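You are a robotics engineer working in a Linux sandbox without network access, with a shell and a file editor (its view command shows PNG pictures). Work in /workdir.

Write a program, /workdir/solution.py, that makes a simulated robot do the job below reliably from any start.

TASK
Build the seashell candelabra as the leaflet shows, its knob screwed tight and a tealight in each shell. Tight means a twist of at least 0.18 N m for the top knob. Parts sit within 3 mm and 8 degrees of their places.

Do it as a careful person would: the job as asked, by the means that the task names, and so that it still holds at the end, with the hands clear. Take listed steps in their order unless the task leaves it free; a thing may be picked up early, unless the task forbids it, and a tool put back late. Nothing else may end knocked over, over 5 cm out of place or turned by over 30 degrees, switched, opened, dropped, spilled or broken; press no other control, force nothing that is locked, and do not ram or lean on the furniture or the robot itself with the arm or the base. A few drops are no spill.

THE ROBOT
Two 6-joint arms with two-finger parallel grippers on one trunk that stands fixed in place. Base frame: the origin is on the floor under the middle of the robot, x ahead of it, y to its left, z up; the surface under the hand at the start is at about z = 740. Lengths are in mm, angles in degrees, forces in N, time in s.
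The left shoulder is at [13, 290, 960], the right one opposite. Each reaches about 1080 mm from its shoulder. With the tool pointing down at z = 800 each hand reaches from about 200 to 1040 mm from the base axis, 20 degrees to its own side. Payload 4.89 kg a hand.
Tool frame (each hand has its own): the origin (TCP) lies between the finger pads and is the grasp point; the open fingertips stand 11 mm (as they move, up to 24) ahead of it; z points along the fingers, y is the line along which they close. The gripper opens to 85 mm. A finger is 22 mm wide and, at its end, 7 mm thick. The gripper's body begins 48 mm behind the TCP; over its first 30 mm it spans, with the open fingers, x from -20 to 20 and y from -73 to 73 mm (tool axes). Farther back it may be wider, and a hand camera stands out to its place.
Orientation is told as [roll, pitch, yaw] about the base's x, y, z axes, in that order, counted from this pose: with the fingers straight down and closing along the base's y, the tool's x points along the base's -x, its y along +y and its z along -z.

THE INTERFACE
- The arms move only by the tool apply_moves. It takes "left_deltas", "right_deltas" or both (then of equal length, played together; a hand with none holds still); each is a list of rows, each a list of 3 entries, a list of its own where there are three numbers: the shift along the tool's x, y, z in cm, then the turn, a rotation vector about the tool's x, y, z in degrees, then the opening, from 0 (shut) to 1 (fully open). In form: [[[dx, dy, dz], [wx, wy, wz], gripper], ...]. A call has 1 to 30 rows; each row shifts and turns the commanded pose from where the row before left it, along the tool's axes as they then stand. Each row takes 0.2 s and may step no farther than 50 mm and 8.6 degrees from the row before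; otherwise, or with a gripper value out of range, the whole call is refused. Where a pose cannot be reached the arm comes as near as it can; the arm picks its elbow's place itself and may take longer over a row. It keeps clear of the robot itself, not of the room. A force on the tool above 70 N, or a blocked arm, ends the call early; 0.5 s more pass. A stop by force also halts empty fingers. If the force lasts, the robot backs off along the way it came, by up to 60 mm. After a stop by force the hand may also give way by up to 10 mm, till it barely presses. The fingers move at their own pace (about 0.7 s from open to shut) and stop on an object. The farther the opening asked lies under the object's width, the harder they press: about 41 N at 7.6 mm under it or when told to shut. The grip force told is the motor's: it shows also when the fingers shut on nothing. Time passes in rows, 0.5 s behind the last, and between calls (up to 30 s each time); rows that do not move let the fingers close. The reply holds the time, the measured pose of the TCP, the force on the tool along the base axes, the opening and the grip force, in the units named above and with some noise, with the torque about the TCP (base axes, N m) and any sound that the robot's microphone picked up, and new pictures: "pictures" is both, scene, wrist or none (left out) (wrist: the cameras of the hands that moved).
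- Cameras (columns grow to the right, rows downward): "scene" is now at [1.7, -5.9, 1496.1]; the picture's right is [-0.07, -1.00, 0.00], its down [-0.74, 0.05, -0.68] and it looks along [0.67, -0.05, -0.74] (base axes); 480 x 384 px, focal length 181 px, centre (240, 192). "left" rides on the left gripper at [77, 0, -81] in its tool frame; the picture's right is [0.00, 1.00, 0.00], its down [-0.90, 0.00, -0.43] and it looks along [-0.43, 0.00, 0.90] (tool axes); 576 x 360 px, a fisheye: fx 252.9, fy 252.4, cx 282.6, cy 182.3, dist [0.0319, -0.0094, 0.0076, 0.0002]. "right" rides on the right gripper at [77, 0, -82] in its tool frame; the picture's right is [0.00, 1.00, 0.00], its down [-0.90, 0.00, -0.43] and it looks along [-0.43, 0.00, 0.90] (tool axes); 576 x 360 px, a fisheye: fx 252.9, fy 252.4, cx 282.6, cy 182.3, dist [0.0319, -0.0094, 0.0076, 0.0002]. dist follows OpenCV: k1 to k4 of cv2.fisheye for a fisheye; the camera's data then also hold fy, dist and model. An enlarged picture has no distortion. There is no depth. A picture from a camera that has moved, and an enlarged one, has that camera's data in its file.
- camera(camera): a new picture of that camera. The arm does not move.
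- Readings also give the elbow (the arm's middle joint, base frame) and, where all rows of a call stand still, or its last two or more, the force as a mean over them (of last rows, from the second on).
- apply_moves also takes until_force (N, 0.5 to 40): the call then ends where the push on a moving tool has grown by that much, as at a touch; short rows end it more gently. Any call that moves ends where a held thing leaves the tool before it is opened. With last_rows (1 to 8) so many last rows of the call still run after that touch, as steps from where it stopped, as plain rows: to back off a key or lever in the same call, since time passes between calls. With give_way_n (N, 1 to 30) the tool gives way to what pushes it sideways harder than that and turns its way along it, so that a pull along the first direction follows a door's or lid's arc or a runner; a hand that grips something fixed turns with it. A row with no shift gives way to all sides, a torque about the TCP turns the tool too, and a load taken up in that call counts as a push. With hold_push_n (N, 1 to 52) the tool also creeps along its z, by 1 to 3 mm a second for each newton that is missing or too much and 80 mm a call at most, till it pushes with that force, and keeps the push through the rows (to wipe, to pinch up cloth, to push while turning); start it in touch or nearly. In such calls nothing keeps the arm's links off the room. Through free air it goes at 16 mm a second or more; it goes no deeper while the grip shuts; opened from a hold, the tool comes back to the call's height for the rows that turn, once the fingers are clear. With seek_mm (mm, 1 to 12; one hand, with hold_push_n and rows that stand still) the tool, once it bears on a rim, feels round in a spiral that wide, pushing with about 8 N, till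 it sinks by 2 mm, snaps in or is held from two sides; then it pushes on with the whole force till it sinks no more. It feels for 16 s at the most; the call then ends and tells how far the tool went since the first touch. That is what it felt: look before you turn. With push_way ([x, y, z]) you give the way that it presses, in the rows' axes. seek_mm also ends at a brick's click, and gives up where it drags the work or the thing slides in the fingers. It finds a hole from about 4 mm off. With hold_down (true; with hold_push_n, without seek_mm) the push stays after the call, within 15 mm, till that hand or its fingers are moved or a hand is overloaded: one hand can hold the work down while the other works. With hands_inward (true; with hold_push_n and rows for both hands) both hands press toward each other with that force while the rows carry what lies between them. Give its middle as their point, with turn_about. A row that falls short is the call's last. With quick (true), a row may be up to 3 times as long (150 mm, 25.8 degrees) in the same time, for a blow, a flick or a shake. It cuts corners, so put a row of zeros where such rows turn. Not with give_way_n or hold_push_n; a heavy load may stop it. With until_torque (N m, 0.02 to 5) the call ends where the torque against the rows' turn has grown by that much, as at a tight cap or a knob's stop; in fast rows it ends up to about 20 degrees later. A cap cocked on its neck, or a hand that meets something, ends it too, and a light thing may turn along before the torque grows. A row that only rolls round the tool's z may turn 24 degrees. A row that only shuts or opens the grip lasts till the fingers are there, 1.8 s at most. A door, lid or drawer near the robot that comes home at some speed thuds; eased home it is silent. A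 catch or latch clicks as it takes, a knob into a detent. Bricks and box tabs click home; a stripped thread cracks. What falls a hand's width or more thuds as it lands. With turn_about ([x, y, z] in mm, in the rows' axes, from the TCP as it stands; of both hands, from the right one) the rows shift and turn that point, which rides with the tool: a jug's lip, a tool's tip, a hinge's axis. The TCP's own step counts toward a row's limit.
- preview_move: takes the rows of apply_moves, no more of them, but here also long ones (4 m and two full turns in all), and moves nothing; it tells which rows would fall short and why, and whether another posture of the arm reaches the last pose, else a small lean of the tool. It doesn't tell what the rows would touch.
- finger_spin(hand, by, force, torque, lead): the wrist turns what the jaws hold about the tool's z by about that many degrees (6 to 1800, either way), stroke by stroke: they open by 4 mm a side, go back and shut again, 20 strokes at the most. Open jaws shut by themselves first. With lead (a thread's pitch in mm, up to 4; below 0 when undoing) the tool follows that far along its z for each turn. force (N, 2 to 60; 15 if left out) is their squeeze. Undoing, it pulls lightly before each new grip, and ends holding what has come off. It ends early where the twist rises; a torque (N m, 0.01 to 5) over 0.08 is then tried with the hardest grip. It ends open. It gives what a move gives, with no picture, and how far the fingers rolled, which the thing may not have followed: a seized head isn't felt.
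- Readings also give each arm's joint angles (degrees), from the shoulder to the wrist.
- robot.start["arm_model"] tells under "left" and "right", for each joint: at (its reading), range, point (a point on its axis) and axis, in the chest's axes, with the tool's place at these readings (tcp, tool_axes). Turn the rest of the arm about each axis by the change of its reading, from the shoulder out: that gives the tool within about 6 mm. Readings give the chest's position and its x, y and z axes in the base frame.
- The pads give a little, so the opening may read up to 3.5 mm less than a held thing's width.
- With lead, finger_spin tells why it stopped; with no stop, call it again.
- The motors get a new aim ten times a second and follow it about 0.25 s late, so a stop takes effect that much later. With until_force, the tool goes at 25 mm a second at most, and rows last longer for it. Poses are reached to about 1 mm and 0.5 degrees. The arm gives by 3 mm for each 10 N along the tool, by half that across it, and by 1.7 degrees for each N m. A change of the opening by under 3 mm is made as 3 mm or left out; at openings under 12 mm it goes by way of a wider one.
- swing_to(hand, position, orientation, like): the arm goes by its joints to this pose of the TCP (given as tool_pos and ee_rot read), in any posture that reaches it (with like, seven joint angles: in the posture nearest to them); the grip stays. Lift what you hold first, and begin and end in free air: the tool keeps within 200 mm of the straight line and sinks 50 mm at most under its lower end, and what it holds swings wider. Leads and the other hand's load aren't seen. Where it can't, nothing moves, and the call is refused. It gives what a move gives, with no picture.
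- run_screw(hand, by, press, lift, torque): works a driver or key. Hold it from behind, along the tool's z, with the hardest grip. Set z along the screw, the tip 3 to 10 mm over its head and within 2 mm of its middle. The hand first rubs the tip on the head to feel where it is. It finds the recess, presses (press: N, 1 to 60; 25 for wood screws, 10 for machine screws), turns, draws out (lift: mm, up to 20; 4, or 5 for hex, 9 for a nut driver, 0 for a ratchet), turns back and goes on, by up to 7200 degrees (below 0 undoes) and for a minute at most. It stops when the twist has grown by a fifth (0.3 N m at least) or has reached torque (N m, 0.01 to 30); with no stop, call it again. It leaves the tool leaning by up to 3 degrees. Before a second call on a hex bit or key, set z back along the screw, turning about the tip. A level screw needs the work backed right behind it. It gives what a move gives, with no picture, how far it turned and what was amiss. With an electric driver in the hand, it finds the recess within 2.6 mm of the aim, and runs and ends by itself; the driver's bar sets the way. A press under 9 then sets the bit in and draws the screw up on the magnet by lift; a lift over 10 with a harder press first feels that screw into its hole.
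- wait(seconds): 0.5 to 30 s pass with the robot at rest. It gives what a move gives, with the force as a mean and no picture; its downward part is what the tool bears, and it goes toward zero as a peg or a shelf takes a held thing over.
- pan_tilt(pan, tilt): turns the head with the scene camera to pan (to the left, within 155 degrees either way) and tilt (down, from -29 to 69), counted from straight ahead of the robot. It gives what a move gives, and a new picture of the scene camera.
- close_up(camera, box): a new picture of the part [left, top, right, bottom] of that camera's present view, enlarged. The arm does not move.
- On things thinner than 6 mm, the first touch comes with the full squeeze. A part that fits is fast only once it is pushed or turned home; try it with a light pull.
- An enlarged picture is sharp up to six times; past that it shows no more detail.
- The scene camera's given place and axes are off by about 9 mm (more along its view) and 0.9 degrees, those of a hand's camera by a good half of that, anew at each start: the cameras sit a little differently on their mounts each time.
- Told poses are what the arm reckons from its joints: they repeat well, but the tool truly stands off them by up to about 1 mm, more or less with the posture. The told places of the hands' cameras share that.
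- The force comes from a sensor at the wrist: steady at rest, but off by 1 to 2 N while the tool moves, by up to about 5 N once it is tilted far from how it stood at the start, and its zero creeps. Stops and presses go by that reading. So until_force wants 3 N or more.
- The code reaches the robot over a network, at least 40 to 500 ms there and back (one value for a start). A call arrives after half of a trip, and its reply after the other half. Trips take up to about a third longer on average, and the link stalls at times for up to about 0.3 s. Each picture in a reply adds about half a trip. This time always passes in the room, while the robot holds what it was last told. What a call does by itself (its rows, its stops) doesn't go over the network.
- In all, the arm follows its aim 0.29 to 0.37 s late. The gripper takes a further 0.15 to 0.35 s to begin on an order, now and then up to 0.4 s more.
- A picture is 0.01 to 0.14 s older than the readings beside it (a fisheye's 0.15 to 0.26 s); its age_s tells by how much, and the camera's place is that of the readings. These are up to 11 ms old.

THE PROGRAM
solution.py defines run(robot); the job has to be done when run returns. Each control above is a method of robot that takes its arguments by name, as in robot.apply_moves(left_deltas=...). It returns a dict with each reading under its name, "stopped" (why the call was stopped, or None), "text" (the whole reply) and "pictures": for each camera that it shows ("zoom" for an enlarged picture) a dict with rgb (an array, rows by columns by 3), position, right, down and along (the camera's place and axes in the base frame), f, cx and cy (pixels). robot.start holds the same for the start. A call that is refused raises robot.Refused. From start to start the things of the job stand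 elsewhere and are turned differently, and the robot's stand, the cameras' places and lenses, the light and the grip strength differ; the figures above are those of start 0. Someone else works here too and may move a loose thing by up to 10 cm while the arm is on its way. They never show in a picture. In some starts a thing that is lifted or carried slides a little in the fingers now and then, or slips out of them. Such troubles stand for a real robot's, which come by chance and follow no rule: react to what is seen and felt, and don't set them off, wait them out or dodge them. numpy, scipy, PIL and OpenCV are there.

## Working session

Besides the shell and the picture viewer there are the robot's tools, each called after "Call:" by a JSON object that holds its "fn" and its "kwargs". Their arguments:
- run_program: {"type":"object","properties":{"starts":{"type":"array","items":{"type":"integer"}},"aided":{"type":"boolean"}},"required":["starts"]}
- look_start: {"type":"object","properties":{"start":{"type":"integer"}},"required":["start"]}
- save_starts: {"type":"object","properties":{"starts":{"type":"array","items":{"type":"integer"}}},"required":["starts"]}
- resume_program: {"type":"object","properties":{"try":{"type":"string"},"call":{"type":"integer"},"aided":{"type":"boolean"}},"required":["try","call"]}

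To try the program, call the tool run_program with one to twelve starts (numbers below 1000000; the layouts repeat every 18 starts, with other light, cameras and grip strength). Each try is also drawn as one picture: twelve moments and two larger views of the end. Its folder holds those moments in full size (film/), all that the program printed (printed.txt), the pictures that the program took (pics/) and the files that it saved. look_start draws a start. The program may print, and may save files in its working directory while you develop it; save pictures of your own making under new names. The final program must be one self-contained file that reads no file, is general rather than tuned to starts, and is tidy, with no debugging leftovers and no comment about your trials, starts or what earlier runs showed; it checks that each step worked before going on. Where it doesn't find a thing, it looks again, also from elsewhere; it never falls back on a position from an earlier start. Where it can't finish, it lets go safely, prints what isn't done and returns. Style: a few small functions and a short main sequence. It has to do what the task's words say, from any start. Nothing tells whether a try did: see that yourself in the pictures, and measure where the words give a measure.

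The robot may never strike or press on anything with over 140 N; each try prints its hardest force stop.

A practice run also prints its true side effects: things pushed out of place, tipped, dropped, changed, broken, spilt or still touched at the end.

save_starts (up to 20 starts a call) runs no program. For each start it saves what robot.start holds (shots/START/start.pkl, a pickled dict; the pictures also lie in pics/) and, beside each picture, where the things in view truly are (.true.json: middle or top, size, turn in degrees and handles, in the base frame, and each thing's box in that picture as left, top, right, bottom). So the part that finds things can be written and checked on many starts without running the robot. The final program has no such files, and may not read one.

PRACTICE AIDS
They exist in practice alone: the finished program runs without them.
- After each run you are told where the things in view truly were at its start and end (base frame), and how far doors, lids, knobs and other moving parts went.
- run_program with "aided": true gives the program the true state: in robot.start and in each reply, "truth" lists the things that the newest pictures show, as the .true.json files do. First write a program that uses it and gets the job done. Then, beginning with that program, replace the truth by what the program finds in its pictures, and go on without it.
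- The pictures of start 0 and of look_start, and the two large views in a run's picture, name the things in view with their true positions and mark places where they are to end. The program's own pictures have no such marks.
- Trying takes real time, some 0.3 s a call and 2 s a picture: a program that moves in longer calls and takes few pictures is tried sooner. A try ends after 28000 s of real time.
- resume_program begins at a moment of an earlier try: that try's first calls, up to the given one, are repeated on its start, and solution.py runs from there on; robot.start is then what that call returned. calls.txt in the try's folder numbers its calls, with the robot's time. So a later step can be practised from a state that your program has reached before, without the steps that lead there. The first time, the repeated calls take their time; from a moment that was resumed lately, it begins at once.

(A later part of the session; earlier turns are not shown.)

View /workdir/tmp/a.png

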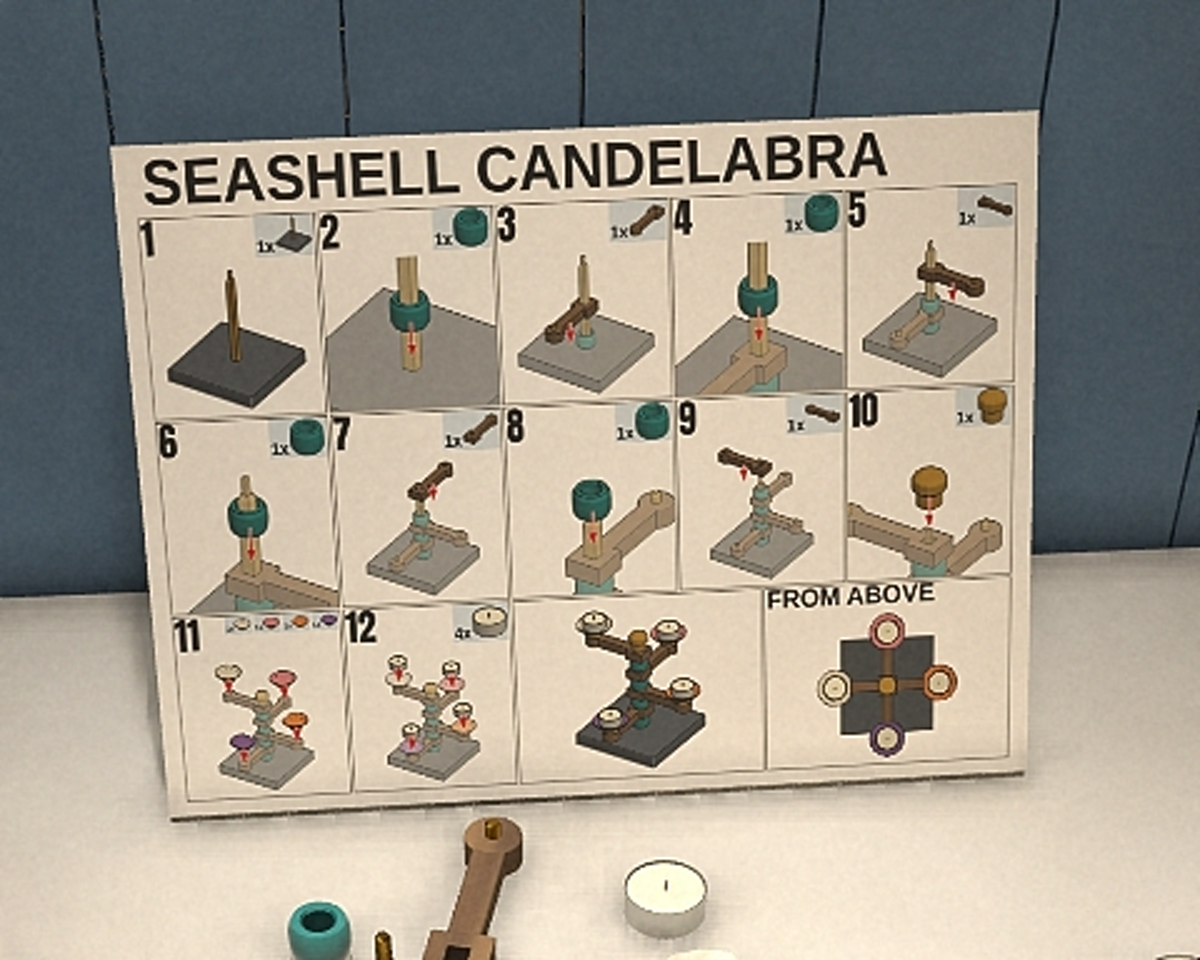

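View /workdir/tmp/b.png

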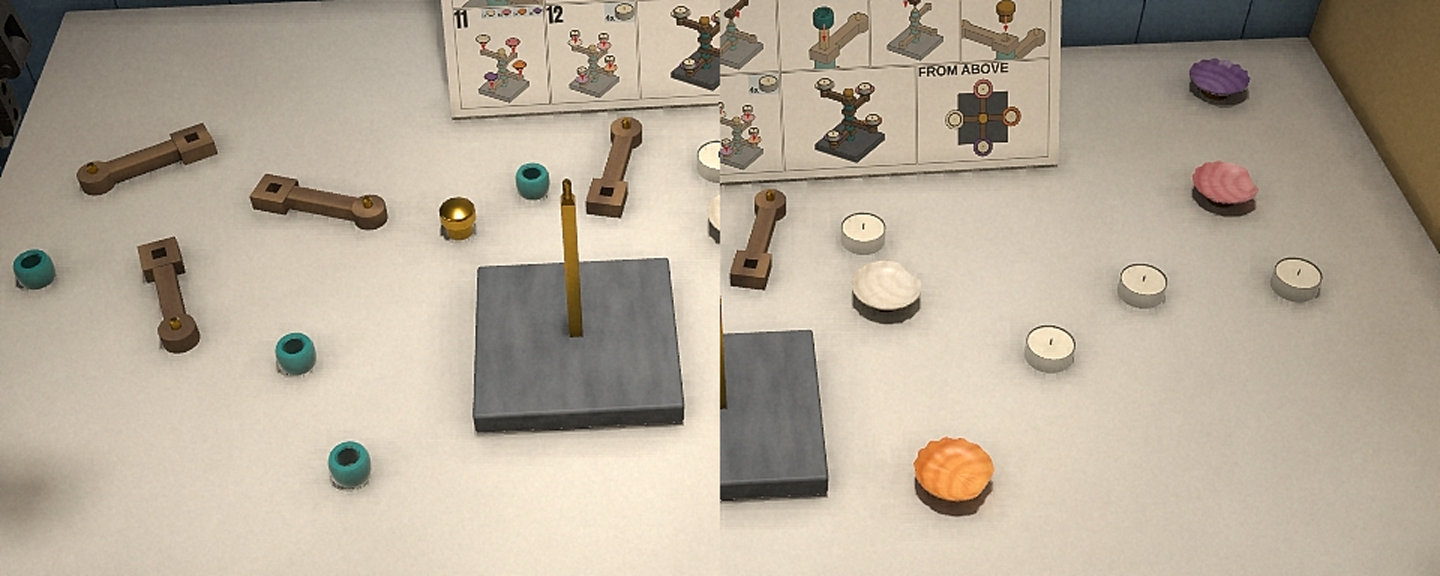

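```bash
cd /workdir && cat > solution.py <<'EOF'
import numpy as np, pickle, os
def run(robot):
    s = robot.start
    def rows(p, tgt, n=10):
        d = (np.array(tgt)-np.array(p))/n/10
        return [[[-d[0], d[1], -d[2]],[0,0,0],1]]*n
    r = robot.apply_moves(left_deltas=rows(s['left_tool_pos'],[330,480,1050],14), right_deltas=rows(s['right_tool_pos'],[330,-480,1050],14))
    r = robot.pan_tilt(pan=0, tilt=38)
    c = r['pictures']['scene']
    for (x,y) in [(750,300),(750,0),(750,-300)]:
        pass
    r = robot.close_up(camera='scene', box=[180,120,300,216])
    r = robot.close_up(camera='scene', box=[110,130,370,338])
    print(os.getcwd(), os.listdir('.'), os.path.exists('/workdir/tmp'))
EOF
```

```text
(no output)
```

Call:
{"fn": "run_program", "kwargs": {"starts": [0,1,2,3,4,5,6,7,8], "aided": true}}

```text
start 0: the program ran to its end; ended at 6 s after 4 calls; force stops 0; side effects: none; picture: runs/004_start0/film.png
truly, at the start (base frame, mm): candelabra base middle [656.0, 6.0, 826.0], turned 0.0 degrees; spacer bead middle [556.0, 167.0, 750.0], turned -53.0 degrees; driftwood arm middle [857.0, -35.0, 751.0], turned -15.0 degrees; shell dish middle [1047.0, -491.0, 750.0], turned -57.0 degrees; tealight middle [706.0, -254.0, 748.0], turned 144.0 degrees; spacer bead middle [764.0, 431.0, 750.0], turned 131.0 degrees; driftwood arm middle [827.0, 213.0, 751.0], turned -109.0 degrees; shell dish middle [586.0, -157.0, 750.0], turned 52.0 degrees; tealight middle [770.0, -474.0, 748.0], turned -143.0 degrees; spacer bead middle [660.0, 215.0, 750.0], turned -68.0 degrees; driftwood arm middle [730.0, 321.0, 751.0], turned -161.0 degrees; shell dish middle [887.0, -446.0, 750.0], turned 94.0 degrees; spacer bead middle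 [838.0, 37.0, 750.0], turned 72.0 degrees; driftwood arm middle [893.0, 369.0, 751.0], turned 117.0 degrees; shell dish middle [777.0, -132.0, 750.0], turned 124.0 degrees; tealight middle [772.0, -345.0, 748.0], turned 12.0 degrees
truly, at the end (base frame, mm): candelabra base middle [656.0, 6.0, 826.0], turned 0.0 degrees; spacer bead middle [556.0, 167.0, 750.0], turned -53.0 degrees; driftwood arm middle [857.0, -35.0, 751.0], turned -15.0 degrees; shell dish middle [1047.0, -491.0, 750.0], turned -57.0 degrees; tealight middle [706.0, -254.0, 748.0], turned 144.0 degrees; spacer bead middle [764.0, 431.0, 750.0], turned 131.0 degrees; driftwood arm middle [827.0, 213.0, 751.0], turned -109.0 degrees; shell dish middle [586.0, -157.0, 750.0], turned 52.0 degrees; tealight middle [770.0, -474.0, 748.0], turned -143.0 degrees; spacer bead middle [660.0, 215.0, 750.0], turned -68.0 degrees; driftwood arm middle [730.0, 321.0, 751.0], turned -161.0 degrees; shell dish middle [887.0, -446.0, 750.0], turned 94.0 degrees; tealight middle [854.0, -123.0, 748.0], turned -102.0 degrees; spacer bead middle [838.0, 37.0, 750.0], turned 72.0 degrees; driftwood arm middle [893.0, 369.0, 751.0], turned 117.0 degrees; shell dish middle [777.0, -132.0, 750.0], turned 124.0 degrees
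/workdir/runs/004_start0 ['.link', 'solution.py', 'printed.txt', 'pics'] True

start 1: the program ran to its end; ended at 5 s after 4 calls; force stops 0; side effects: none; picture: runs/004_start1/film.png
truly, at the start (base frame, mm): candelabra base middle [678.0, -26.0, 826.0], turned -177.0 degrees; spacer bead middle [736.0, 147.0, 750.0], turned -111.0 degrees; driftwood arm middle [417.0, 314.0, 751.0], turned 8.0 degrees; shell dish middle [460.0, -233.0, 750.0], turned -78.0 degrees; tealight middle [754.0, -375.0, 748.0], turned 78.0 degrees; spacer bead middle [528.0, 341.0, 750.0], turned -11.0 degrees; driftwood arm middle [584.0, 225.0, 751.0], turned 174.0 degrees; shell dish middle [862.0, -301.0, 750.0], turned -24.0 degrees; tealight middle [603.0, -440.0, 748.0], turned -90.0 degrees; spacer bead middle [514.0, 143.0, 750.0], turned 158.0 degrees; driftwood arm middle [759.0, 348.0, 751.0], turned 110.0 degrees; shell dish middle [589.0, -287.0, 750.0], turned -48.0 degrees; tealight middle [728.0, -178.0, 748.0], turned -99.0 degrees; spacer bead middle [713.0, 448.0, 750.0], turned 21.0 degrees; driftwood arm middle [928.0, 336.0, 751.0], turned 41.0 degrees; shell dish middle [509.0, -51.0, 750.0], turned 163.0 degrees
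truly, at the end (base frame, mm): candelabra base middle [678.0, -26.0, 826.0], turned -177.0 degrees; spacer bead middle [736.0, 147.0, 750.0], turned -111.0 degrees; driftwood arm middle [417.0, 314.0, 751.0], turned 8.0 degrees; shell dish middle [460.0, -233.0, 750.0], turned -78.0 degrees; tealight middle [754.0, -375.0, 748.0], turned 78.0 degrees; spacer bead middle [528.0, 341.0, 750.0], turned -11.0 degrees; driftwood arm middle [584.0, 225.0, 751.0], turned 174.0 degrees; shell dish middle [862.0, -301.0, 750.0], turned -24.0 degrees; tealight middle [603.0, -440.0, 748.0], turned -90.0 degrees; spacer bead middle [514.0, 143.0, 750.0], turned 158.0 degrees; driftwood arm middle [759.0, 348.0, 751.0], turned 110.0 degrees; shell dish middle [589.0, -287.0, 750.0], turned -48.0 degrees; tealight middle [728.0, -178.0, 748.0], turned -99.0 degrees; spacer bead middle [713.0, 448.0, 750.0], turned 21.0 degrees; driftwood arm middle [928.0, 336.0, 751.0], turned 41.0 degrees; shell dish middle [509.0, -51.0, 750.0], turned 163.0 degrees
/workdir/runs/004_start1 ['.link', 'solution.py', 'printed.txt', 'pics'] True

start 2: the program ran to its end; ended at 5 s after 4 calls; force stops 0; side effects: none; picture: runs/004_start2/film.png
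truly, at the start (base frame, mm): candelabra base middle [553.0, -87.0, 826.0], turned -96.0 degrees; spacer bead middle [590.0, 208.0, 750.0], turned 94.0 degrees; driftwood arm middle [465.0, 92.0, 751.0], turned 53.0 degrees; shell dish middle [637.0, -400.0, 750.0], turned 136.0 degrees; tealight middle [881.0, -480.0, 748.0], turned 44.0 degrees; spacer bead middle [836.0, 115.0, 750.0], turned -128.0 degrees; driftwood arm middle [600.0, 85.0, 751.0], turned -84.0 degrees; shell dish middle [730.0, -76.0, 750.0], turned -141.0 degrees; tealight middle [469.0, -483.0, 748.0], turned 151.0 degrees; spacer bead middle [425.0, 227.0, 750.0], turned 13.0 degrees; driftwood arm middle [710.0, 145.0, 751.0], turned 90.0 degrees; shell dish middle [766.0, -399.0, 750.0], turned -148.0 degrees; tealight middle [671.0, -186.0, 748.0], turned -96.0 degrees; spacer bead middle [635.0, 365.0, 750.0], turned -27.0 degrees; driftwood arm middle [936.0, 228.0, 751.0], turned -51.0 degrees; shell dish middle [747.0, -189.0, 750.0], turned 180.0 degrees
truly, at the end (base frame, mm): candelabra base middle [553.0, -87.0, 826.0], turned -96.0 degrees; spacer bead middle [590.0, 208.0, 750.0], turned 94.0 degrees; driftwood arm middle [465.0, 92.0, 751.0], turned 53.0 degrees; shell dish middle [637.0, -400.0, 750.0], turned 136.0 degrees; tealight middle [881.0, -480.0, 748.0], turned 44.0 degrees; spacer bead middle [836.0, 115.0, 750.0], turned -128.0 degrees; driftwood arm middle [600.0, 85.0, 751.0], turned -84.0 degrees; shell dish middle [730.0, -76.0, 750.0], turned -141.0 degrees; tealight middle [469.0, -483.0, 748.0], turned 151.0 degrees; spacer bead middle [425.0, 227.0, 750.0], turned 13.0 degrees; driftwood arm middle [710.0, 145.0, 751.0], turned 90.0 degrees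; shell dish middle [766.0, -399.0, 750.0], turned -148.0 degrees; tealight middle [671.0, -186.0, 748.0], turned -96.0 degrees; spacer bead middle [635.0, 365.0, 750.0], turned -27.0 degrees; driftwood arm middle [936.0, 228.0, 751.0], turned -51.0 degrees; shell dish middle [747.0, -189.0, 750.0], turned 180.0 degrees
/workdir/runs/004_start2 ['.link', 'solution.py', 'printed.txt', 'pics'] True

start 3: the program ran to its end; ended at 5 s after 4 calls; force stops 0; side effects: none; picture: runs/004_start3/film.png
truly, at the start (base frame, mm): candelabra base middle [860.0, 11.0, 826.0], turned -17.0 degrees; spacer bead middle [752.0, 170.0, 750.0], turned -77.0 degrees; driftwood arm middle [779.0, 274.0, 751.0], turned 120.0 degrees; shell dish middle [874.0, -320.0, 750.0], turned 16.0 degrees; tealight middle [600.0, -115.0, 748.0], turned 122.0 degrees; spacer bead middle [653.0, 360.0, 750.0], turned 51.0 degrees; driftwood arm middle [672.0, 247.0, 751.0], turned 118.0 degrees; shell dish middle [701.0, 37.0, 750.0], turned 86.0 degrees; tealight middle [888.0, -181.0, 748.0], turned 41.0 degrees; spacer bead middle [1070.0, 232.0, 750.0], turned 28.0 degrees; driftwood arm middle [925.0, 450.0, 751.0], turned 89.0 degrees; shell dish middle [962.0, -391.0, 750.0], turned 10.0 degrees; tealight middle [671.0, -174.0, 748.0], turned 17.0 degrees; spacer bead middle [758.0, 393.0, 750.0], turned -49.0 degrees; driftwood arm middle [904.0, 300.0, 751.0], turned 76.0 degrees; shell dish middle [860.0, -415.0, 750.0], turned 38.0 degrees
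truly, at the end (base frame, mm): candelabra base middle [860.0, 11.0, 826.0], turned -17.0 degrees; spacer bead middle [752.0, 170.0, 750.0], turned -77.0 degrees; driftwood arm middle [779.0, 274.0, 751.0], turned 120.0 degrees; shell dish middle [874.0, -320.0, 750.0], turned 16.0 degrees; tealight middle [600.0, -115.0, 748.0], turned 122.0 degrees; spacer bead middle [653.0, 360.0, 750.0], turned 51.0 degrees; driftwood arm middle [672.0, 247.0, 751.0], turned 118.0 degrees; shell dish middle [701.0, 37.0, 750.0], turned 86.0 degrees; tealight middle [888.0, -181.0, 748.0], turned 41.0 degrees; spacer bead middle [1070.0, 232.0, 750.0], turned 28.0 degrees; driftwood arm middle [925.0, 450.0, 751.0], turned 89.0 degrees; shell dish middle [962.0, -391.0, 750.0], turned 10.0 degrees; tealight middle [671.0, -174.0, 748.0], turned 17.0 degrees; spacer bead middle [758.0, 393.0, 750.0], turned -49.0 degrees; driftwood arm middle [904.0, 300.0, 751.0], turned 76.0 degrees; shell dish middle [860.0, -415.0, 750.0], turned 38.0 degrees
/workdir/runs/004_start3 ['.link', 'solution.py', 'printed.txt', 'pics'] True

start 4: the program ran to its end; ended at 5 s after 4 calls; force stops 0; side effects: none; picture: runs/004_start4/film.png
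truly, at the start (base frame, mm): candelabra base middle [616.0, -110.0, 826.0], turned -90.0 degrees; spacer bead middle [405.0, 199.0, 750.0], turned 142.0 degrees; driftwood arm middle [398.0, -99.0, 751.0], turned -128.0 degrees; shell dish middle [708.0, -236.0, 750.0], turned -106.0 degrees; tealight middle [765.0, -450.0, 748.0], turned -126.0 degrees; spacer bead middle [496.0, 333.0, 750.0], turned 52.0 degrees; driftwood arm middle [582.0, 61.0, 751.0], turned 71.0 degrees; shell dish middle [524.0, -399.0, 750.0], turned -154.0 degrees; tealight middle [559.0, -299.0, 748.0], turned 97.0 degrees; spacer bead middle [712.0, 7.0, 750.0], turned -172.0 degrees; driftwood arm middle [837.0, 186.0, 751.0], turned 148.0 degrees; shell dish middle [645.0, -383.0, 750.0], turned 18.0 degrees; tealight middle [724.0, -335.0, 748.0], turned 88.0 degrees; spacer bead middle [451.0, 138.0, 750.0], turned -15.0 degrees; driftwood arm middle [778.0, 327.0, 751.0], turned 17.0 degrees; shell dish middle [601.0, -507.0, 750.0], turned 42.0 degrees
truly, at the end (base frame, mm): candelabra base middle [616.0, -110.0, 826.0], turned -90.0 degrees; spacer bead middle [405.0, 199.0, 750.0], turned 142.0 degrees; driftwood arm middle [398.0, -99.0, 751.0], turned -128.0 degrees; shell dish middle [708.0, -236.0, 750.0], turned -106.0 degrees; tealight middle [765.0, -450.0, 748.0], turned -126.0 degrees; spacer bead middle [496.0, 333.0, 750.0], turned 52.0 degrees; driftwood arm middle [582.0, 61.0, 751.0], turned 71.0 degrees; shell dish middle [524.0, -399.0, 750.0], turned -154.0 degrees; tealight middle [559.0, -299.0, 748.0], turned 97.0 degrees; spacer bead middle [712.0, 7.0, 750.0], turned -172.0 degrees; driftwood arm middle [837.0, 186.0, 751.0], turned 148.0 degrees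; shell dish middle [645.0, -383.0, 750.0], turned 18.0 degrees; tealight middle [724.0, -335.0, 748.0], turned 88.0 degrees; spacer bead middle [451.0, 138.0, 750.0], turned -15.0 degrees; driftwood arm middle [778.0, 327.0, 751.0], turned 17.0 degrees; shell dish middle [601.0, -507.0, 750.0], turned 42.0 degrees
/workdir/runs/004_start4 ['.link', 'solution.py', 'printed.txt', 'pics'] True

start 5: the program ran to its end; ended at 6 s after 4 calls; force stops 0; side effects: none; picture: runs/004_start5/film.png
truly, at the start (base frame, mm): candelabra base middle [835.0, 29.0, 826.0], turned -6.0 degrees; spacer bead middle [867.0, 167.0, 750.0], turned -118.0 degrees; driftwood arm middle [655.0, 192.0, 751.0], turned 158.0 degrees; shell dish middle [921.0, -167.0, 750.0], turned -73.0 degrees; tealight middle [771.0, -408.0, 748.0], turned 63.0 degrees; spacer bead middle [636.0, -45.0, 750.0], turned 149.0 degrees; driftwood arm middle [811.0, 262.0, 751.0], turned -157.0 degrees; shell dish middle [883.0, -286.0, 750.0], turned 2.0 degrees; tealight middle [690.0, -396.0, 748.0], turned -54.0 degrees; spacer bead middle [748.0, 366.0, 750.0], turned 51.0 degrees; driftwood arm middle [869.0, 405.0, 751.0], turned 160.0 degrees; shell dish middle [653.0, -144.0, 750.0], turned -85.0 degrees; tealight middle [692.0, -487.0, 748.0], turned 49.0 degrees; spacer bead middle [1018.0, 385.0, 750.0], turned -5.0 degrees; driftwood arm middle [1008.0, 225.0, 751.0], turned -134.0 degrees; shell dish middle [705.0, -258.0, 750.0], turned -58.0 degrees
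truly, at the end (base frame, mm): candelabra base middle [835.0, 29.0, 826.0], turned -6.0 degrees; spacer bead middle [867.0, 167.0, 750.0], turned -118.0 degrees; driftwood arm middle [655.0, 192.0, 751.0], turned 158.0 degrees; shell dish middle [921.0, -167.0, 750.0], turned -73.0 degrees; tealight middle [771.0, -408.0, 748.0], turned 63.0 degrees; spacer bead middle [636.0, -45.0, 750.0], turned 149.0 degrees; driftwood arm middle [811.0, 262.0, 751.0], turned -157.0 degrees; shell dish middle [883.0, -286.0, 750.0], turned 2.0 degrees; tealight middle [690.0, -396.0, 748.0], turned -54.0 degrees; spacer bead middle [748.0, 366.0, 750.0], turned 51.0 degrees; driftwood arm middle [869.0, 405.0, 751.0], turned 160.0 degrees; shell dish middle [653.0, -144.0, 750.0], turned -85.0 degrees; tealight middle [692.0, -487.0, 748.0], turned 49.0 degrees; spacer bead middle [1018.0, 385.0, 750.0], turned -5.0 degrees; driftwood arm middle [1008.0, 225.0, 751.0], turned -134.0 degrees; shell dish middle [705.0, -258.0, 750.0], turned -58.0 degrees
/workdir/runs/004_start5 ['.link', 'solution.py', 'printed.txt', 'pics'] True

start 6: the program ran to its end; ended at 6 s after 4 calls; force stops 0; side effects: none; picture: runs/004_start6/film.png
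truly, at the start (base frame, mm): candelabra base middle [635.0, -25.0, 826.0], turned -96.0 degrees; spacer bead middle [834.0, 212.0, 750.0], turned 7.0 degrees; driftwood arm middle [652.0, 314.0, 751.0], turned 58.0 degrees; shell dish middle [550.0, -221.0, 750.0], turned 88.0 degrees; tealight middle [694.0, -518.0, 748.0], turned 90.0 degrees; spacer bead middle [736.0, 295.0, 750.0], turned 122.0 degrees; driftwood arm middle [1042.0, 362.0, 751.0], turned -1.0 degrees; shell dish middle [803.0, -321.0, 750.0], turned 146.0 degrees; tealight middle [705.0, -184.0, 748.0], turned -22.0 degrees; spacer bead middle [802.0, 295.0, 750.0], turned 74.0 degrees; driftwood arm middle [600.0, 200.0, 751.0], turned 167.0 degrees; shell dish middle [642.0, -421.0, 750.0], turned 8.0 degrees; tealight middle [789.0, -479.0, 748.0], turned 169.0 degrees; spacer bead middle [572.0, 265.0, 750.0], turned 121.0 degrees; driftwood arm middle [805.0, 69.0, 751.0], turned 77.0 degrees; shell dish middle [837.0, -220.0, 750.0], turned -12.0 degrees
truly, at the end (base frame, mm): candelabra base middle [635.0, -25.0, 826.0], turned -96.0 degrees; spacer bead middle [834.0, 212.0, 750.0], turned 7.0 degrees; driftwood arm middle [652.0, 314.0, 751.0], turned 58.0 degrees; shell dish middle [550.0, -221.0, 750.0], turned 88.0 degrees; tealight middle [694.0, -518.0, 748.0], turned 90.0 degrees; spacer bead middle [736.0, 295.0, 750.0], turned 122.0 degrees; driftwood arm middle [1042.0, 362.0, 751.0], turned -1.0 degrees; shell dish middle [803.0, -321.0, 750.0], turned 146.0 degrees; tealight middle [705.0, -184.0, 748.0], turned -22.0 degrees; spacer bead middle [802.0, 295.0, 750.0], turned 74.0 degrees; driftwood arm middle [600.0, 200.0, 751.0], turned 167.0 degrees; shell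 dish middle [642.0, -421.0, 750.0], turned 8.0 degrees; tealight middle [789.0, -479.0, 748.0], turned 169.0 degrees; spacer bead middle [572.0, 265.0, 750.0], turned 121.0 degrees; driftwood arm middle [805.0, 69.0, 751.0], turned 77.0 degrees; shell dish middle [837.0, -220.0, 750.0], turned -12.0 degrees
/workdir/runs/004_start6 ['.link', 'solution.py', 'printed.txt', 'pics'] True

start 7: the program ran to its end; ended at 6 s after 4 calls; force stops 0; side effects: none; picture: runs/004_start7/film.png
truly, at the start (base frame, mm): candelabra base middle [394.0, -36.0, 826.0], turned 91.0 degrees; spacer bead middle [601.0, 203.0, 750.0], turned -52.0 degrees; driftwood arm middle [705.0, 203.0, 751.0], turned 63.0 degrees; shell dish middle [408.0, -179.0, 750.0], turned -100.0 degrees; tealight middle [869.0, -455.0, 748.0], turned 82.0 degrees; spacer bead middle [731.0, 401.0, 750.0], turned -39.0 degrees; driftwood arm middle [560.0, 331.0, 751.0], turned 140.0 degrees; shell dish middle [729.0, -410.0, 750.0], turned 175.0 degrees; tealight middle [549.0, -474.0, 748.0], turned -152.0 degrees; spacer bead middle [627.0, 88.0, 750.0], turned 46.0 degrees; driftwood arm middle [669.0, -104.0, 751.0], turned -47.0 degrees; shell dish middle [915.0, -334.0, 750.0], turned -179.0 degrees; tealight middle [559.0, -240.0, 748.0], turned -170.0 degrees; spacer bead middle [523.0, 119.0, 750.0], turned -109.0 degrees; driftwood arm middle [724.0, 326.0, 751.0], turned -11.0 degrees; shell dish middle [435.0, -313.0, 750.0], turned 154.0 degrees
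truly, at the end (base frame, mm): candelabra base middle [394.0, -36.0, 826.0], turned 91.0 degrees; spacer bead middle [601.0, 203.0, 750.0], turned -52.0 degrees; driftwood arm middle [705.0, 203.0, 751.0], turned 63.0 degrees; shell dish middle [408.0, -179.0, 750.0], turned -100.0 degrees; tealight middle [869.0, -455.0, 748.0], turned 82.0 degrees; spacer bead middle [731.0, 401.0, 750.0], turned -39.0 degrees; driftwood arm middle [560.0, 331.0, 751.0], turned 140.0 degrees; shell dish middle [729.0, -410.0, 750.0], turned 175.0 degrees; tealight middle [549.0, -474.0, 748.0], turned -152.0 degrees; spacer bead middle [627.0, 88.0, 750.0], turned 46.0 degrees; driftwood arm middle [669.0, -104.0, 751.0], turned -47.0 degrees; shell dish middle [915.0, -334.0, 750.0], turned -179.0 degrees; tealight middle [559.0, -240.0, 748.0], turned -170.0 degrees; spacer bead middle [523.0, 119.0, 750.0], turned -109.0 degrees; driftwood arm middle [724.0, 326.0, 751.0], turned -11.0 degrees; shell dish middle [435.0, -313.0, 750.0], turned 154.0 degrees
/workdir/runs/004_start7 ['.link', 'solution.py', 'printed.txt', 'pics'] True

start 8: the program ran to its end; ended at 6 s after 4 calls; force stops 0; side effects: none; picture: runs/004_start8/film.png
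truly, at the start (base frame, mm): candelabra base middle [605.0, -13.0, 826.0], turned -87.0 degrees; spacer bead middle [548.0, 111.0, 750.0], turned 70.0 degrees; driftwood arm middle [469.0, 94.0, 751.0], turned 79.0 degrees; shell dish middle [465.0, -46.0, 750.0], turned 110.0 degrees; tealight middle [697.0, -358.0, 748.0], turned -51.0 degrees; spacer bead middle [779.0, 302.0, 750.0], turned -55.0 degrees; driftwood arm middle [625.0, 250.0, 751.0], turned -152.0 degrees; shell dish middle [679.0, -203.0, 750.0], turned -82.0 degrees; tealight middle [827.0, -275.0, 748.0], turned 135.0 degrees; spacer bead middle [487.0, 246.0, 750.0], turned 40.0 degrees; driftwood arm middle [786.0, 243.0, 751.0], turned -6.0 degrees; shell dish middle [551.0, -183.0, 750.0], turned 56.0 degrees; tealight middle [930.0, -428.0, 748.0], turned -148.0 degrees; spacer bead middle [572.0, 422.0, 750.0], turned -19.0 degrees; driftwood arm middle [882.0, 342.0, 751.0], turned -169.0 degrees; shell dish middle [488.0, -272.0, 750.0], turned -87.0 degrees
truly, at the end (base frame, mm): candelabra base middle [605.0, -13.0, 826.0], turned -87.0 degrees; spacer bead middle [548.0, 111.0, 750.0], turned 70.0 degrees; driftwood arm middle [469.0, 94.0, 751.0], turned 79.0 degrees; shell dish middle [465.0, -46.0, 750.0], turned 110.0 degrees; tealight middle [697.0, -358.0, 748.0], turned -51.0 degrees; spacer bead middle [779.0, 302.0, 750.0], turned -55.0 degrees; driftwood arm middle [625.0, 250.0, 751.0], turned -152.0 degrees; shell dish middle [679.0, -203.0, 750.0], turned -82.0 degrees; tealight middle [827.0, -275.0, 748.0], turned 135.0 degrees; spacer bead middle [487.0, 246.0, 750.0], turned 40.0 degrees; driftwood arm middle [786.0, 243.0, 751.0], turned -6.0 degrees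; shell dish middle [551.0, -183.0, 750.0], turned 56.0 degrees; tealight middle [930.0, -428.0, 748.0], turned -148.0 degrees; spacer bead middle [572.0, 422.0, 750.0], turned -19.0 degrees; driftwood arm middle [882.0, 342.0, 751.0], turned -169.0 degrees; shell dish middle [488.0, -272.0, 750.0], turned -87.0 degrees
/workdir/runs/004_start8 ['.link', 'solution.py', 'printed.txt', 'pics'] True
```

```bash
cd /workdir && cat > mont.py <<'EOF'
import sys, cv2, numpy as np
def mont(files, out, cols=3, scale=1.0, label=True):
    ims=[]
    for f in files:
        a=cv2.imread(f) if isinstance(f,str) else f
        a=cv2.resize(a,None,fx=scale,fy=scale,interpolation=cv2.INTER_CUBIC if scale>1 else cv2.INTER_AREA)
        if label and isinstance(f,str):
            t='/'.join([p for p in f.split('/') if p not in('runs','pics','workdir','')])[-28:]
            cv2.putText(a,t,(3,12),cv2.FONT_HERSHEY_SIMPLEX,0.4,(0,255,0),1)
        ims.append(a)
    h=max(a.shape[0] for a in ims); w=max(a.shape[1] for a in ims)
    rows=(len(ims)+cols-1)//cols
    M=np.zeros((rows*h,cols*w,3),np.uint8)
    for i,a in enumerate(ims):
        M[i//cols*h:i//cols*h+a.shape[0], i%cols*w:i%cols*w+a.shape[1]]=a
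    cv2.imwrite(out,M)
if __name__=='__main__':
    mont(sys.argv[4:],sys.argv[1],int(sys.argv[2]),float(sys.argv[3]))
EOF
python3 mont.py tmp/a.png 3 1.2 runs/004_start*/pics/002_zoom.png; python3 mont.py tmp/b.png 3 1 runs/004_start*/pics/003_zoom.png
```

```text
[ WARN:0@0.044] global loadsave.cpp:275 findDecoder imread_('runs/004_start*/pics/002_zoom.png'): can't open/read file: check file path/integrity
Traceback (most recent call last):
  File "/workdir/mont.py", line 18, in <module>
    mont(sys.argv[4:],sys.argv[1],int(sys.argv[2]),float(sys.argv[3]))
    ~~~~^^^^^^^^^^^^^^^^^^^^^^^^^^^^^^^^^^^^^^^^^^^^^^^^^^^^^^^^^^^^^^
  File "/workdir/mont.py", line 6, in mont
    a=cv2.resize(a,None,fx=scale,fy=scale,interpolation=cv2.INTER_CUBIC if scale>1 else cv2.INTER_AREA)
cv2.error: OpenCV(4.12.0) /io/opencv/modules/imgproc/src/resize.cpp:4208: error: (-215:Assertion failed) !ssize.empty() in function 'resize'
```

View /workdir/tmp/a.png

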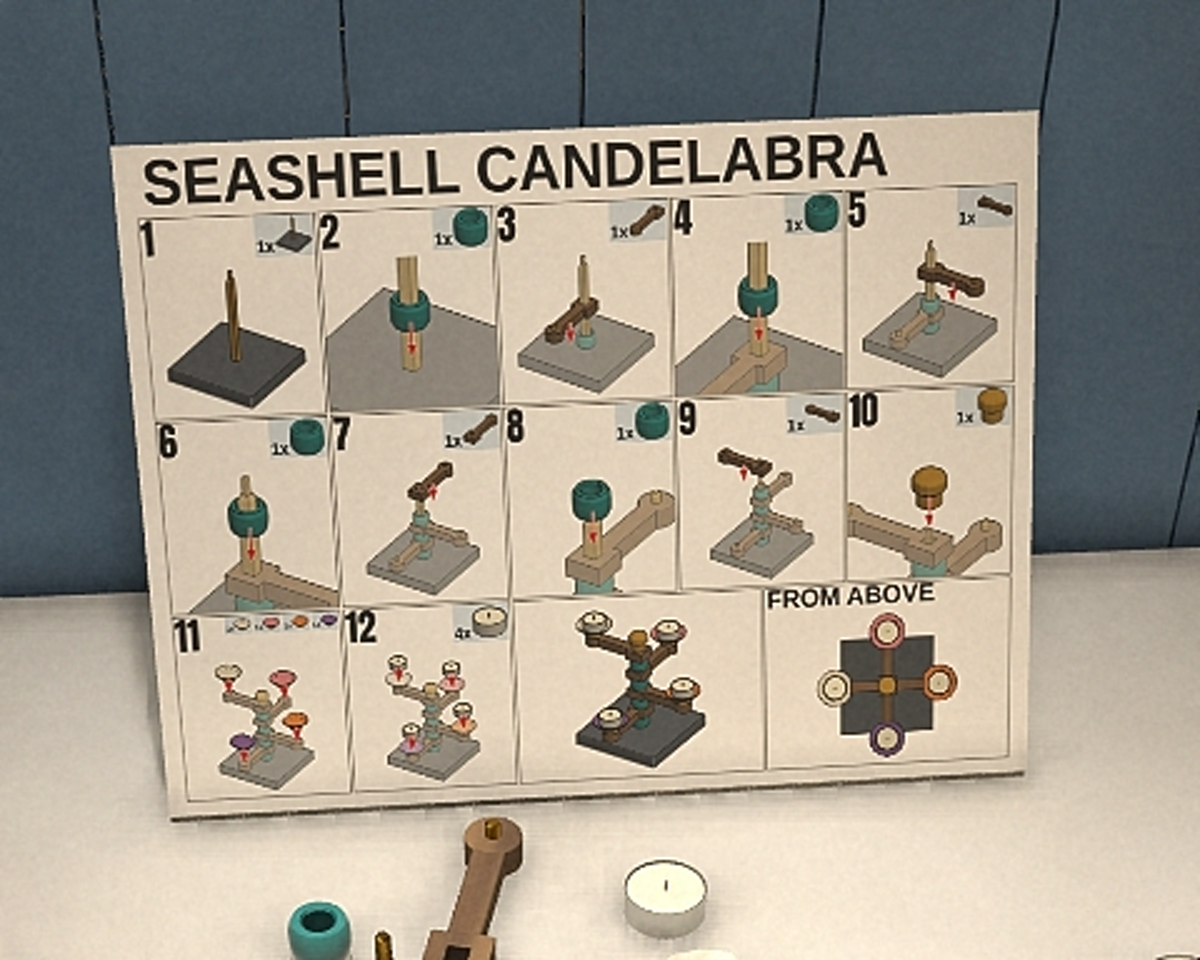

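View /workdir/tmp/b.png

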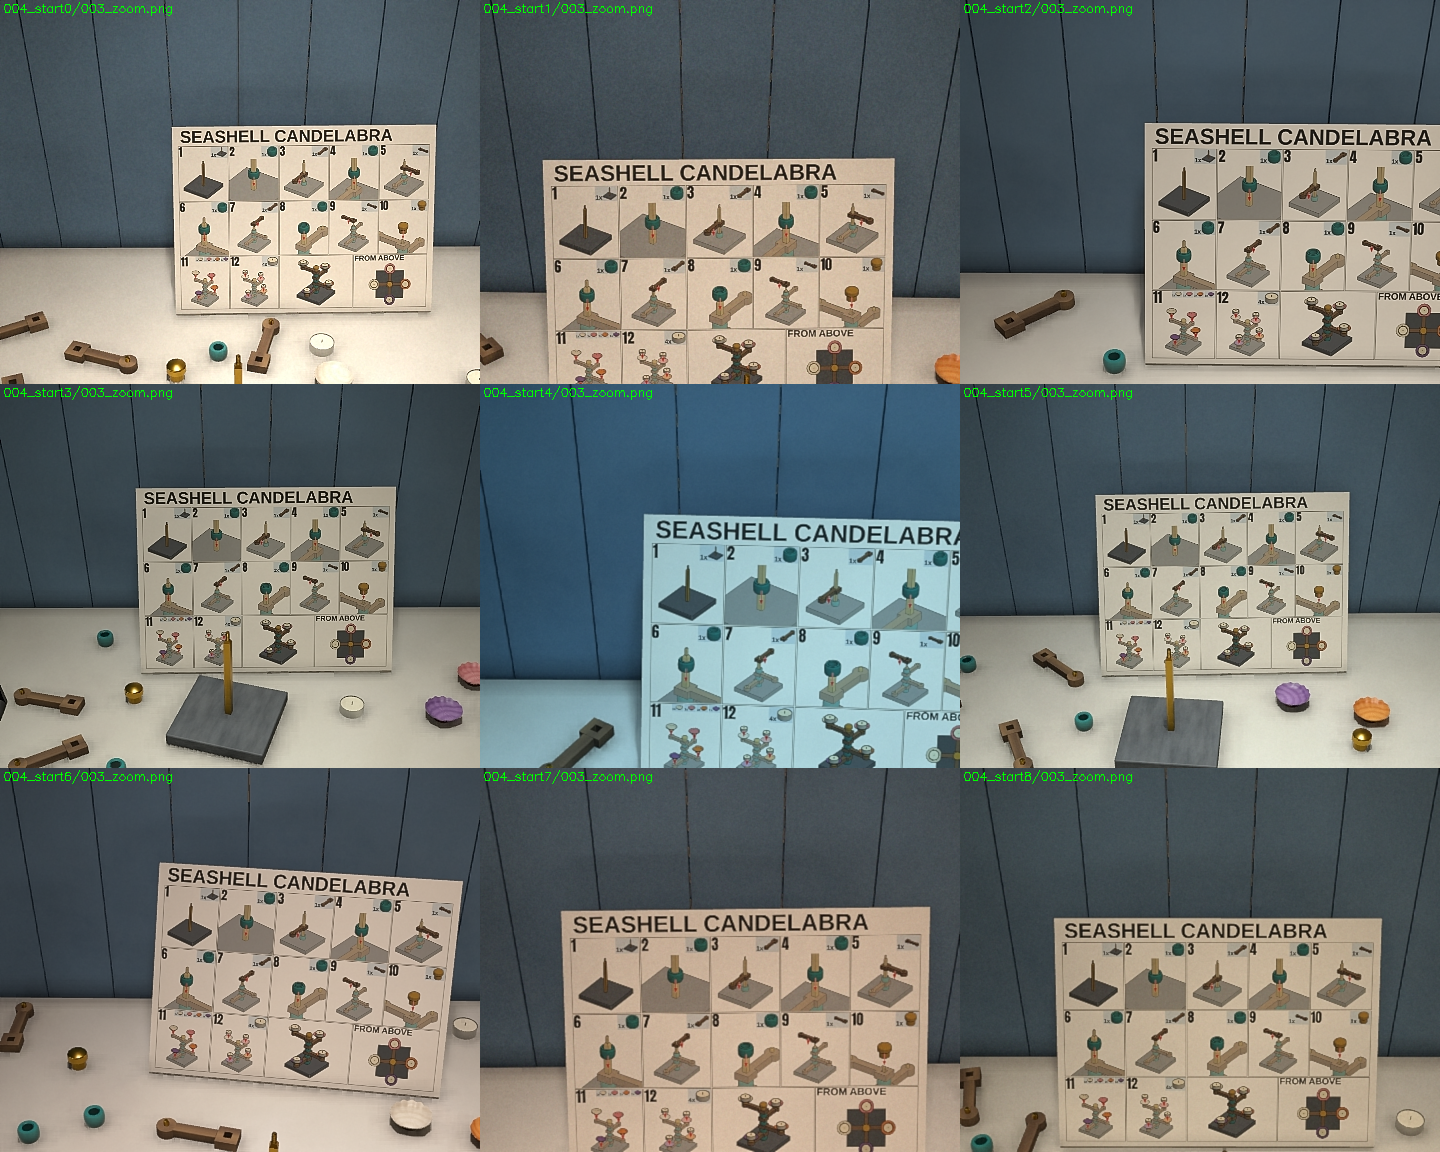

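```bash
cd /workdir && ls runs/004_start0/pics; python3 mont.py tmp/b.png 3 1 runs/004_start*/pics/004_zoom.png; python3 - <<'EOF'
import pickle, numpy as np
np.set_printoptions(precision=2,suppress=True,linewidth=200)
for s in range(18):
    d=pickle.load(open(f'shots/{s}/start.pkl','rb'))
    p=d['pictures']
    print(s,d['left_tool_pos'],d['right_tool_pos'],d['chest position'],d['head pan, tilt'],p['scene']['position'],p['scene']['f'],p['scene']['rgb'].shape,p['left']['f'],p['left'].get('model'),p['left']['rgb'].shape,p['left']['position']-d['left_tool_pos'],p['left']['along'],p['right']['position']-d['right_tool_pos'])
EOF
```

```text
000_left.json
000_left.png
000_right.json
000_right.png
000_scene.json
000_scene.png
002_scene.json
002_scene.png
003_zoom.json
003_zoom.png
004_zoom.json
004_zoom.png
0 [551.6, 97.8, 1065.4] [488.0, -349.1, 1050.0] [-0.1, -0.1, 960.1] [-3.9, 47.5] [   1.7   -5.9 1496.1] 181.4 (384, 480, 3) 252.9 fisheye (360, 576, 3) [-78.   -0.3  81.4] [ 0.43  0.   -0.9 ] [-76.8  -0.3  81.6]
1 [560.4, 4.9, 1008.0] [419.8, -371.9, 1069.9] [0.0, 0.0, 960.1] [-2.9, 50.6] [  -1.6   -4.3 1491.4] 223.4 (384, 480, 3) 252.9 fisheye (360, 576, 3) [-76.9   0.9  81.7] [ 0.43 -0.   -0.9 ] [-77.2  -0.1  81.2]
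2 [559.6, -34.3, 1025.0] [523.9, -518.6, 1031.4] [0.0, -0.1, 960.1] [-7.0, 49.8] [  -1.2  -10.4 1492.5] 224.3 (384, 480, 3) 252.9 fisheye (360, 576, 3) [-76.7   1.   81.3] [ 0.43 -0.   -0.9 ] [-77.3   0.   81.3]
3 [587.8, 139.2, 1053.9] [663.6, -379.3, 1010.8] [-0.0, 0.1, 960.1] [0.6, 42.7] [   6.5    0.9 1503.7] 182.1 (384, 480, 3) 252.9 fisheye (360, 576, 3) [-76.   -0.6  81.3] [ 0.43 -0.   -0.9 ] [-76.7   0.4  81.2]
4 [473.5, -38.0, 995.1] [394.3, -451.6, 1021.2] [-0.2, 0.0, 959.9] [-8.3, 51.8] [  -3.6  -12.  1489.8] 240.6 (384, 480, 3) 252.9 fisheye (360, 576, 3) [-77.4   1.   81.1] [ 0.43  0.   -0.9 ] [-76.9  -0.2  81.6]
5 [556.7, 65.3, 1079.6] [505.3, -420.2, 1082.4] [0.0, -0.0, 959.9] [-0.2, 32.9] [  13.9   -0.4 1520.2] 181.5 (384, 480, 3) 252.9 fisheye (360, 576, 3) [-77.5  -0.7  81.6] [ 0.43  0.   -0.9 ] [-76.6  -0.2  81.3]
6 [644.1, 57.6, 1012.5] [515.1, -444.8, 1076.7] [-0.0, -0.0, 960.1] [-2.7, 44.2] [   5.    -4.3 1501.3] 204.9 (384, 480, 3) 252.9 fisheye (360, 576, 3) [-77.1   0.9  81.2] [ 0.43 -0.   -0.9 ] [-77.   -0.1  81.6]
7 [559.7, -31.6, 992.7] [387.5, -405.5, 1044.0] [0.2, -0.1, 960.1] [-2.7, 53.0] [  -4.2   -3.8 1488. ] 225.5 (384, 480, 3) 252.9 fisheye (360, 576, 3) [-77.3   1.1  81. ] [ 0.43 -0.   -0.9 ] [-77.5   0.4  81.2]
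8 [560.5, 1.6, 1082.0] [398.3, -394.4, 1025.1] [0.2, 0.1, 960.0] [0.1, 49.1] [   0.2    0.1 1493.7] 204.0 (384, 480, 3) 252.9 fisheye (360, 576, 3) [-77.8  -0.3  81.5] [ 0.43 -0.   -0.9 ] [-76.8  -0.3  81.5]
9 [556.7, 61.6, 1042.6] [410.6, -381.7, 990.3] [-0.1, -0.2, 960.1] [-3.7, 51.3] [  -2.4   -5.4 1490.5] 191.6 (384, 480, 3) 252.9 fisheye (360, 576, 3) [-76.9  -1.   81.4] [ 0.43 -0.   -0.9 ] [-76.7  -0.1  80.9]
10 [559.1, -32.5, 1025.5] [374.5, -417.1, 1000.7] [0.1, -0.1, 960.0] [-1.3, 44.1] [   5.1   -2.1 1501.4] 236.0 (384, 480, 3) 252.9 fisheye (360, 576, 3) [-76.4   0.5  81.3] [ 0.43  0.   -0.9 ] [-77.    0.2  81.5]
11 [636.3, 99.7, 1006.4] [424.3, -365.7, 993.6] [0.0, -0.1, 959.9] [-1.5, 45.9] [   3.4   -2.3 1498.6] 182.5 (384, 480, 3) 252.9 fisheye (360, 576, 3) [-77.8  -0.3  81.2] [ 0.43 -0.   -0.9 ] [-77.   -0.2  81.1]
12 [558.6, 45.3, 1091.1] [401.8, -391.2, 1013.4] [0.0, 0.1, 959.8] [-1.5, 48.0] [   1.3   -2.3 1495.4] 248.6 (384, 480, 3) 252.9 fisheye (360, 576, 3) [-76.2  -0.7  81.2] [ 0.43  0.   -0.9 ] [-76.9   0.3  81.5]
13 [557.2, 58.8, 1063.5] [421.2, -369.4, 1074.1] [0.2, -0.1, 960.0] [0.5, 44.1] [   5.1    0.8 1501.3] 213.0 (384, 480, 3) 252.9 fisheye (360, 576, 3) [-77.6   0.2  81.2] [ 0.43 -0.   -0.9 ] [-77.   -0.1  81.2]
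14 [634.7, 85.0, 988.3] [483.1, -365.8, 1034.0] [0.1, 0.2, 960.1] [1.6, 46.0] [   3.3    2.4 1498.4] 193.2 (384, 480, 3) 252.9 fisheye (360, 576, 3) [-76.    0.5  81.7] [ 0.43 -0.   -0.9 ] [-77.3   0.   81.1]
15 [558.9, -40.3, 1020.5] [408.5, -383.0, 1026.4] [0.1, -0.2, 959.8] [-6.6, 50.3] [  -1.7   -9.8 1491.9] 217.6 (384, 480, 3) 252.9 fisheye (360, 576, 3) [-77.8   0.7  81.2] [ 0.43 -0.   -0.9 ] [-76.9  -0.6  81.2]
16 [560.1, 16.7, 1026.6] [409.6, -382.3, 993.1] [-0.0, 0.1, 959.9] [1.2, 52.2] [  -3.3    1.8 1489.1] 204.0 (384, 480, 3) 252.9 fisheye (360, 576, 3) [-77.4   0.5  80.8] [ 0.43  0.   -0.9 ] [-77.3  -0.5  81.1]
17 [560.1, 24.5, 1061.0] [508.5, -388.0, 1011.5] [-0.1, 0.1, 960.0] [3.5, 48.8] [   0.4    5.3 1494.2] 212.9 (384, 480, 3) 252.9 fisheye (360, 576, 3) [-77.5  -0.9  81.3] [ 0.43  0.   -0.9 ] [-76.3  -0.2  81.2]
```

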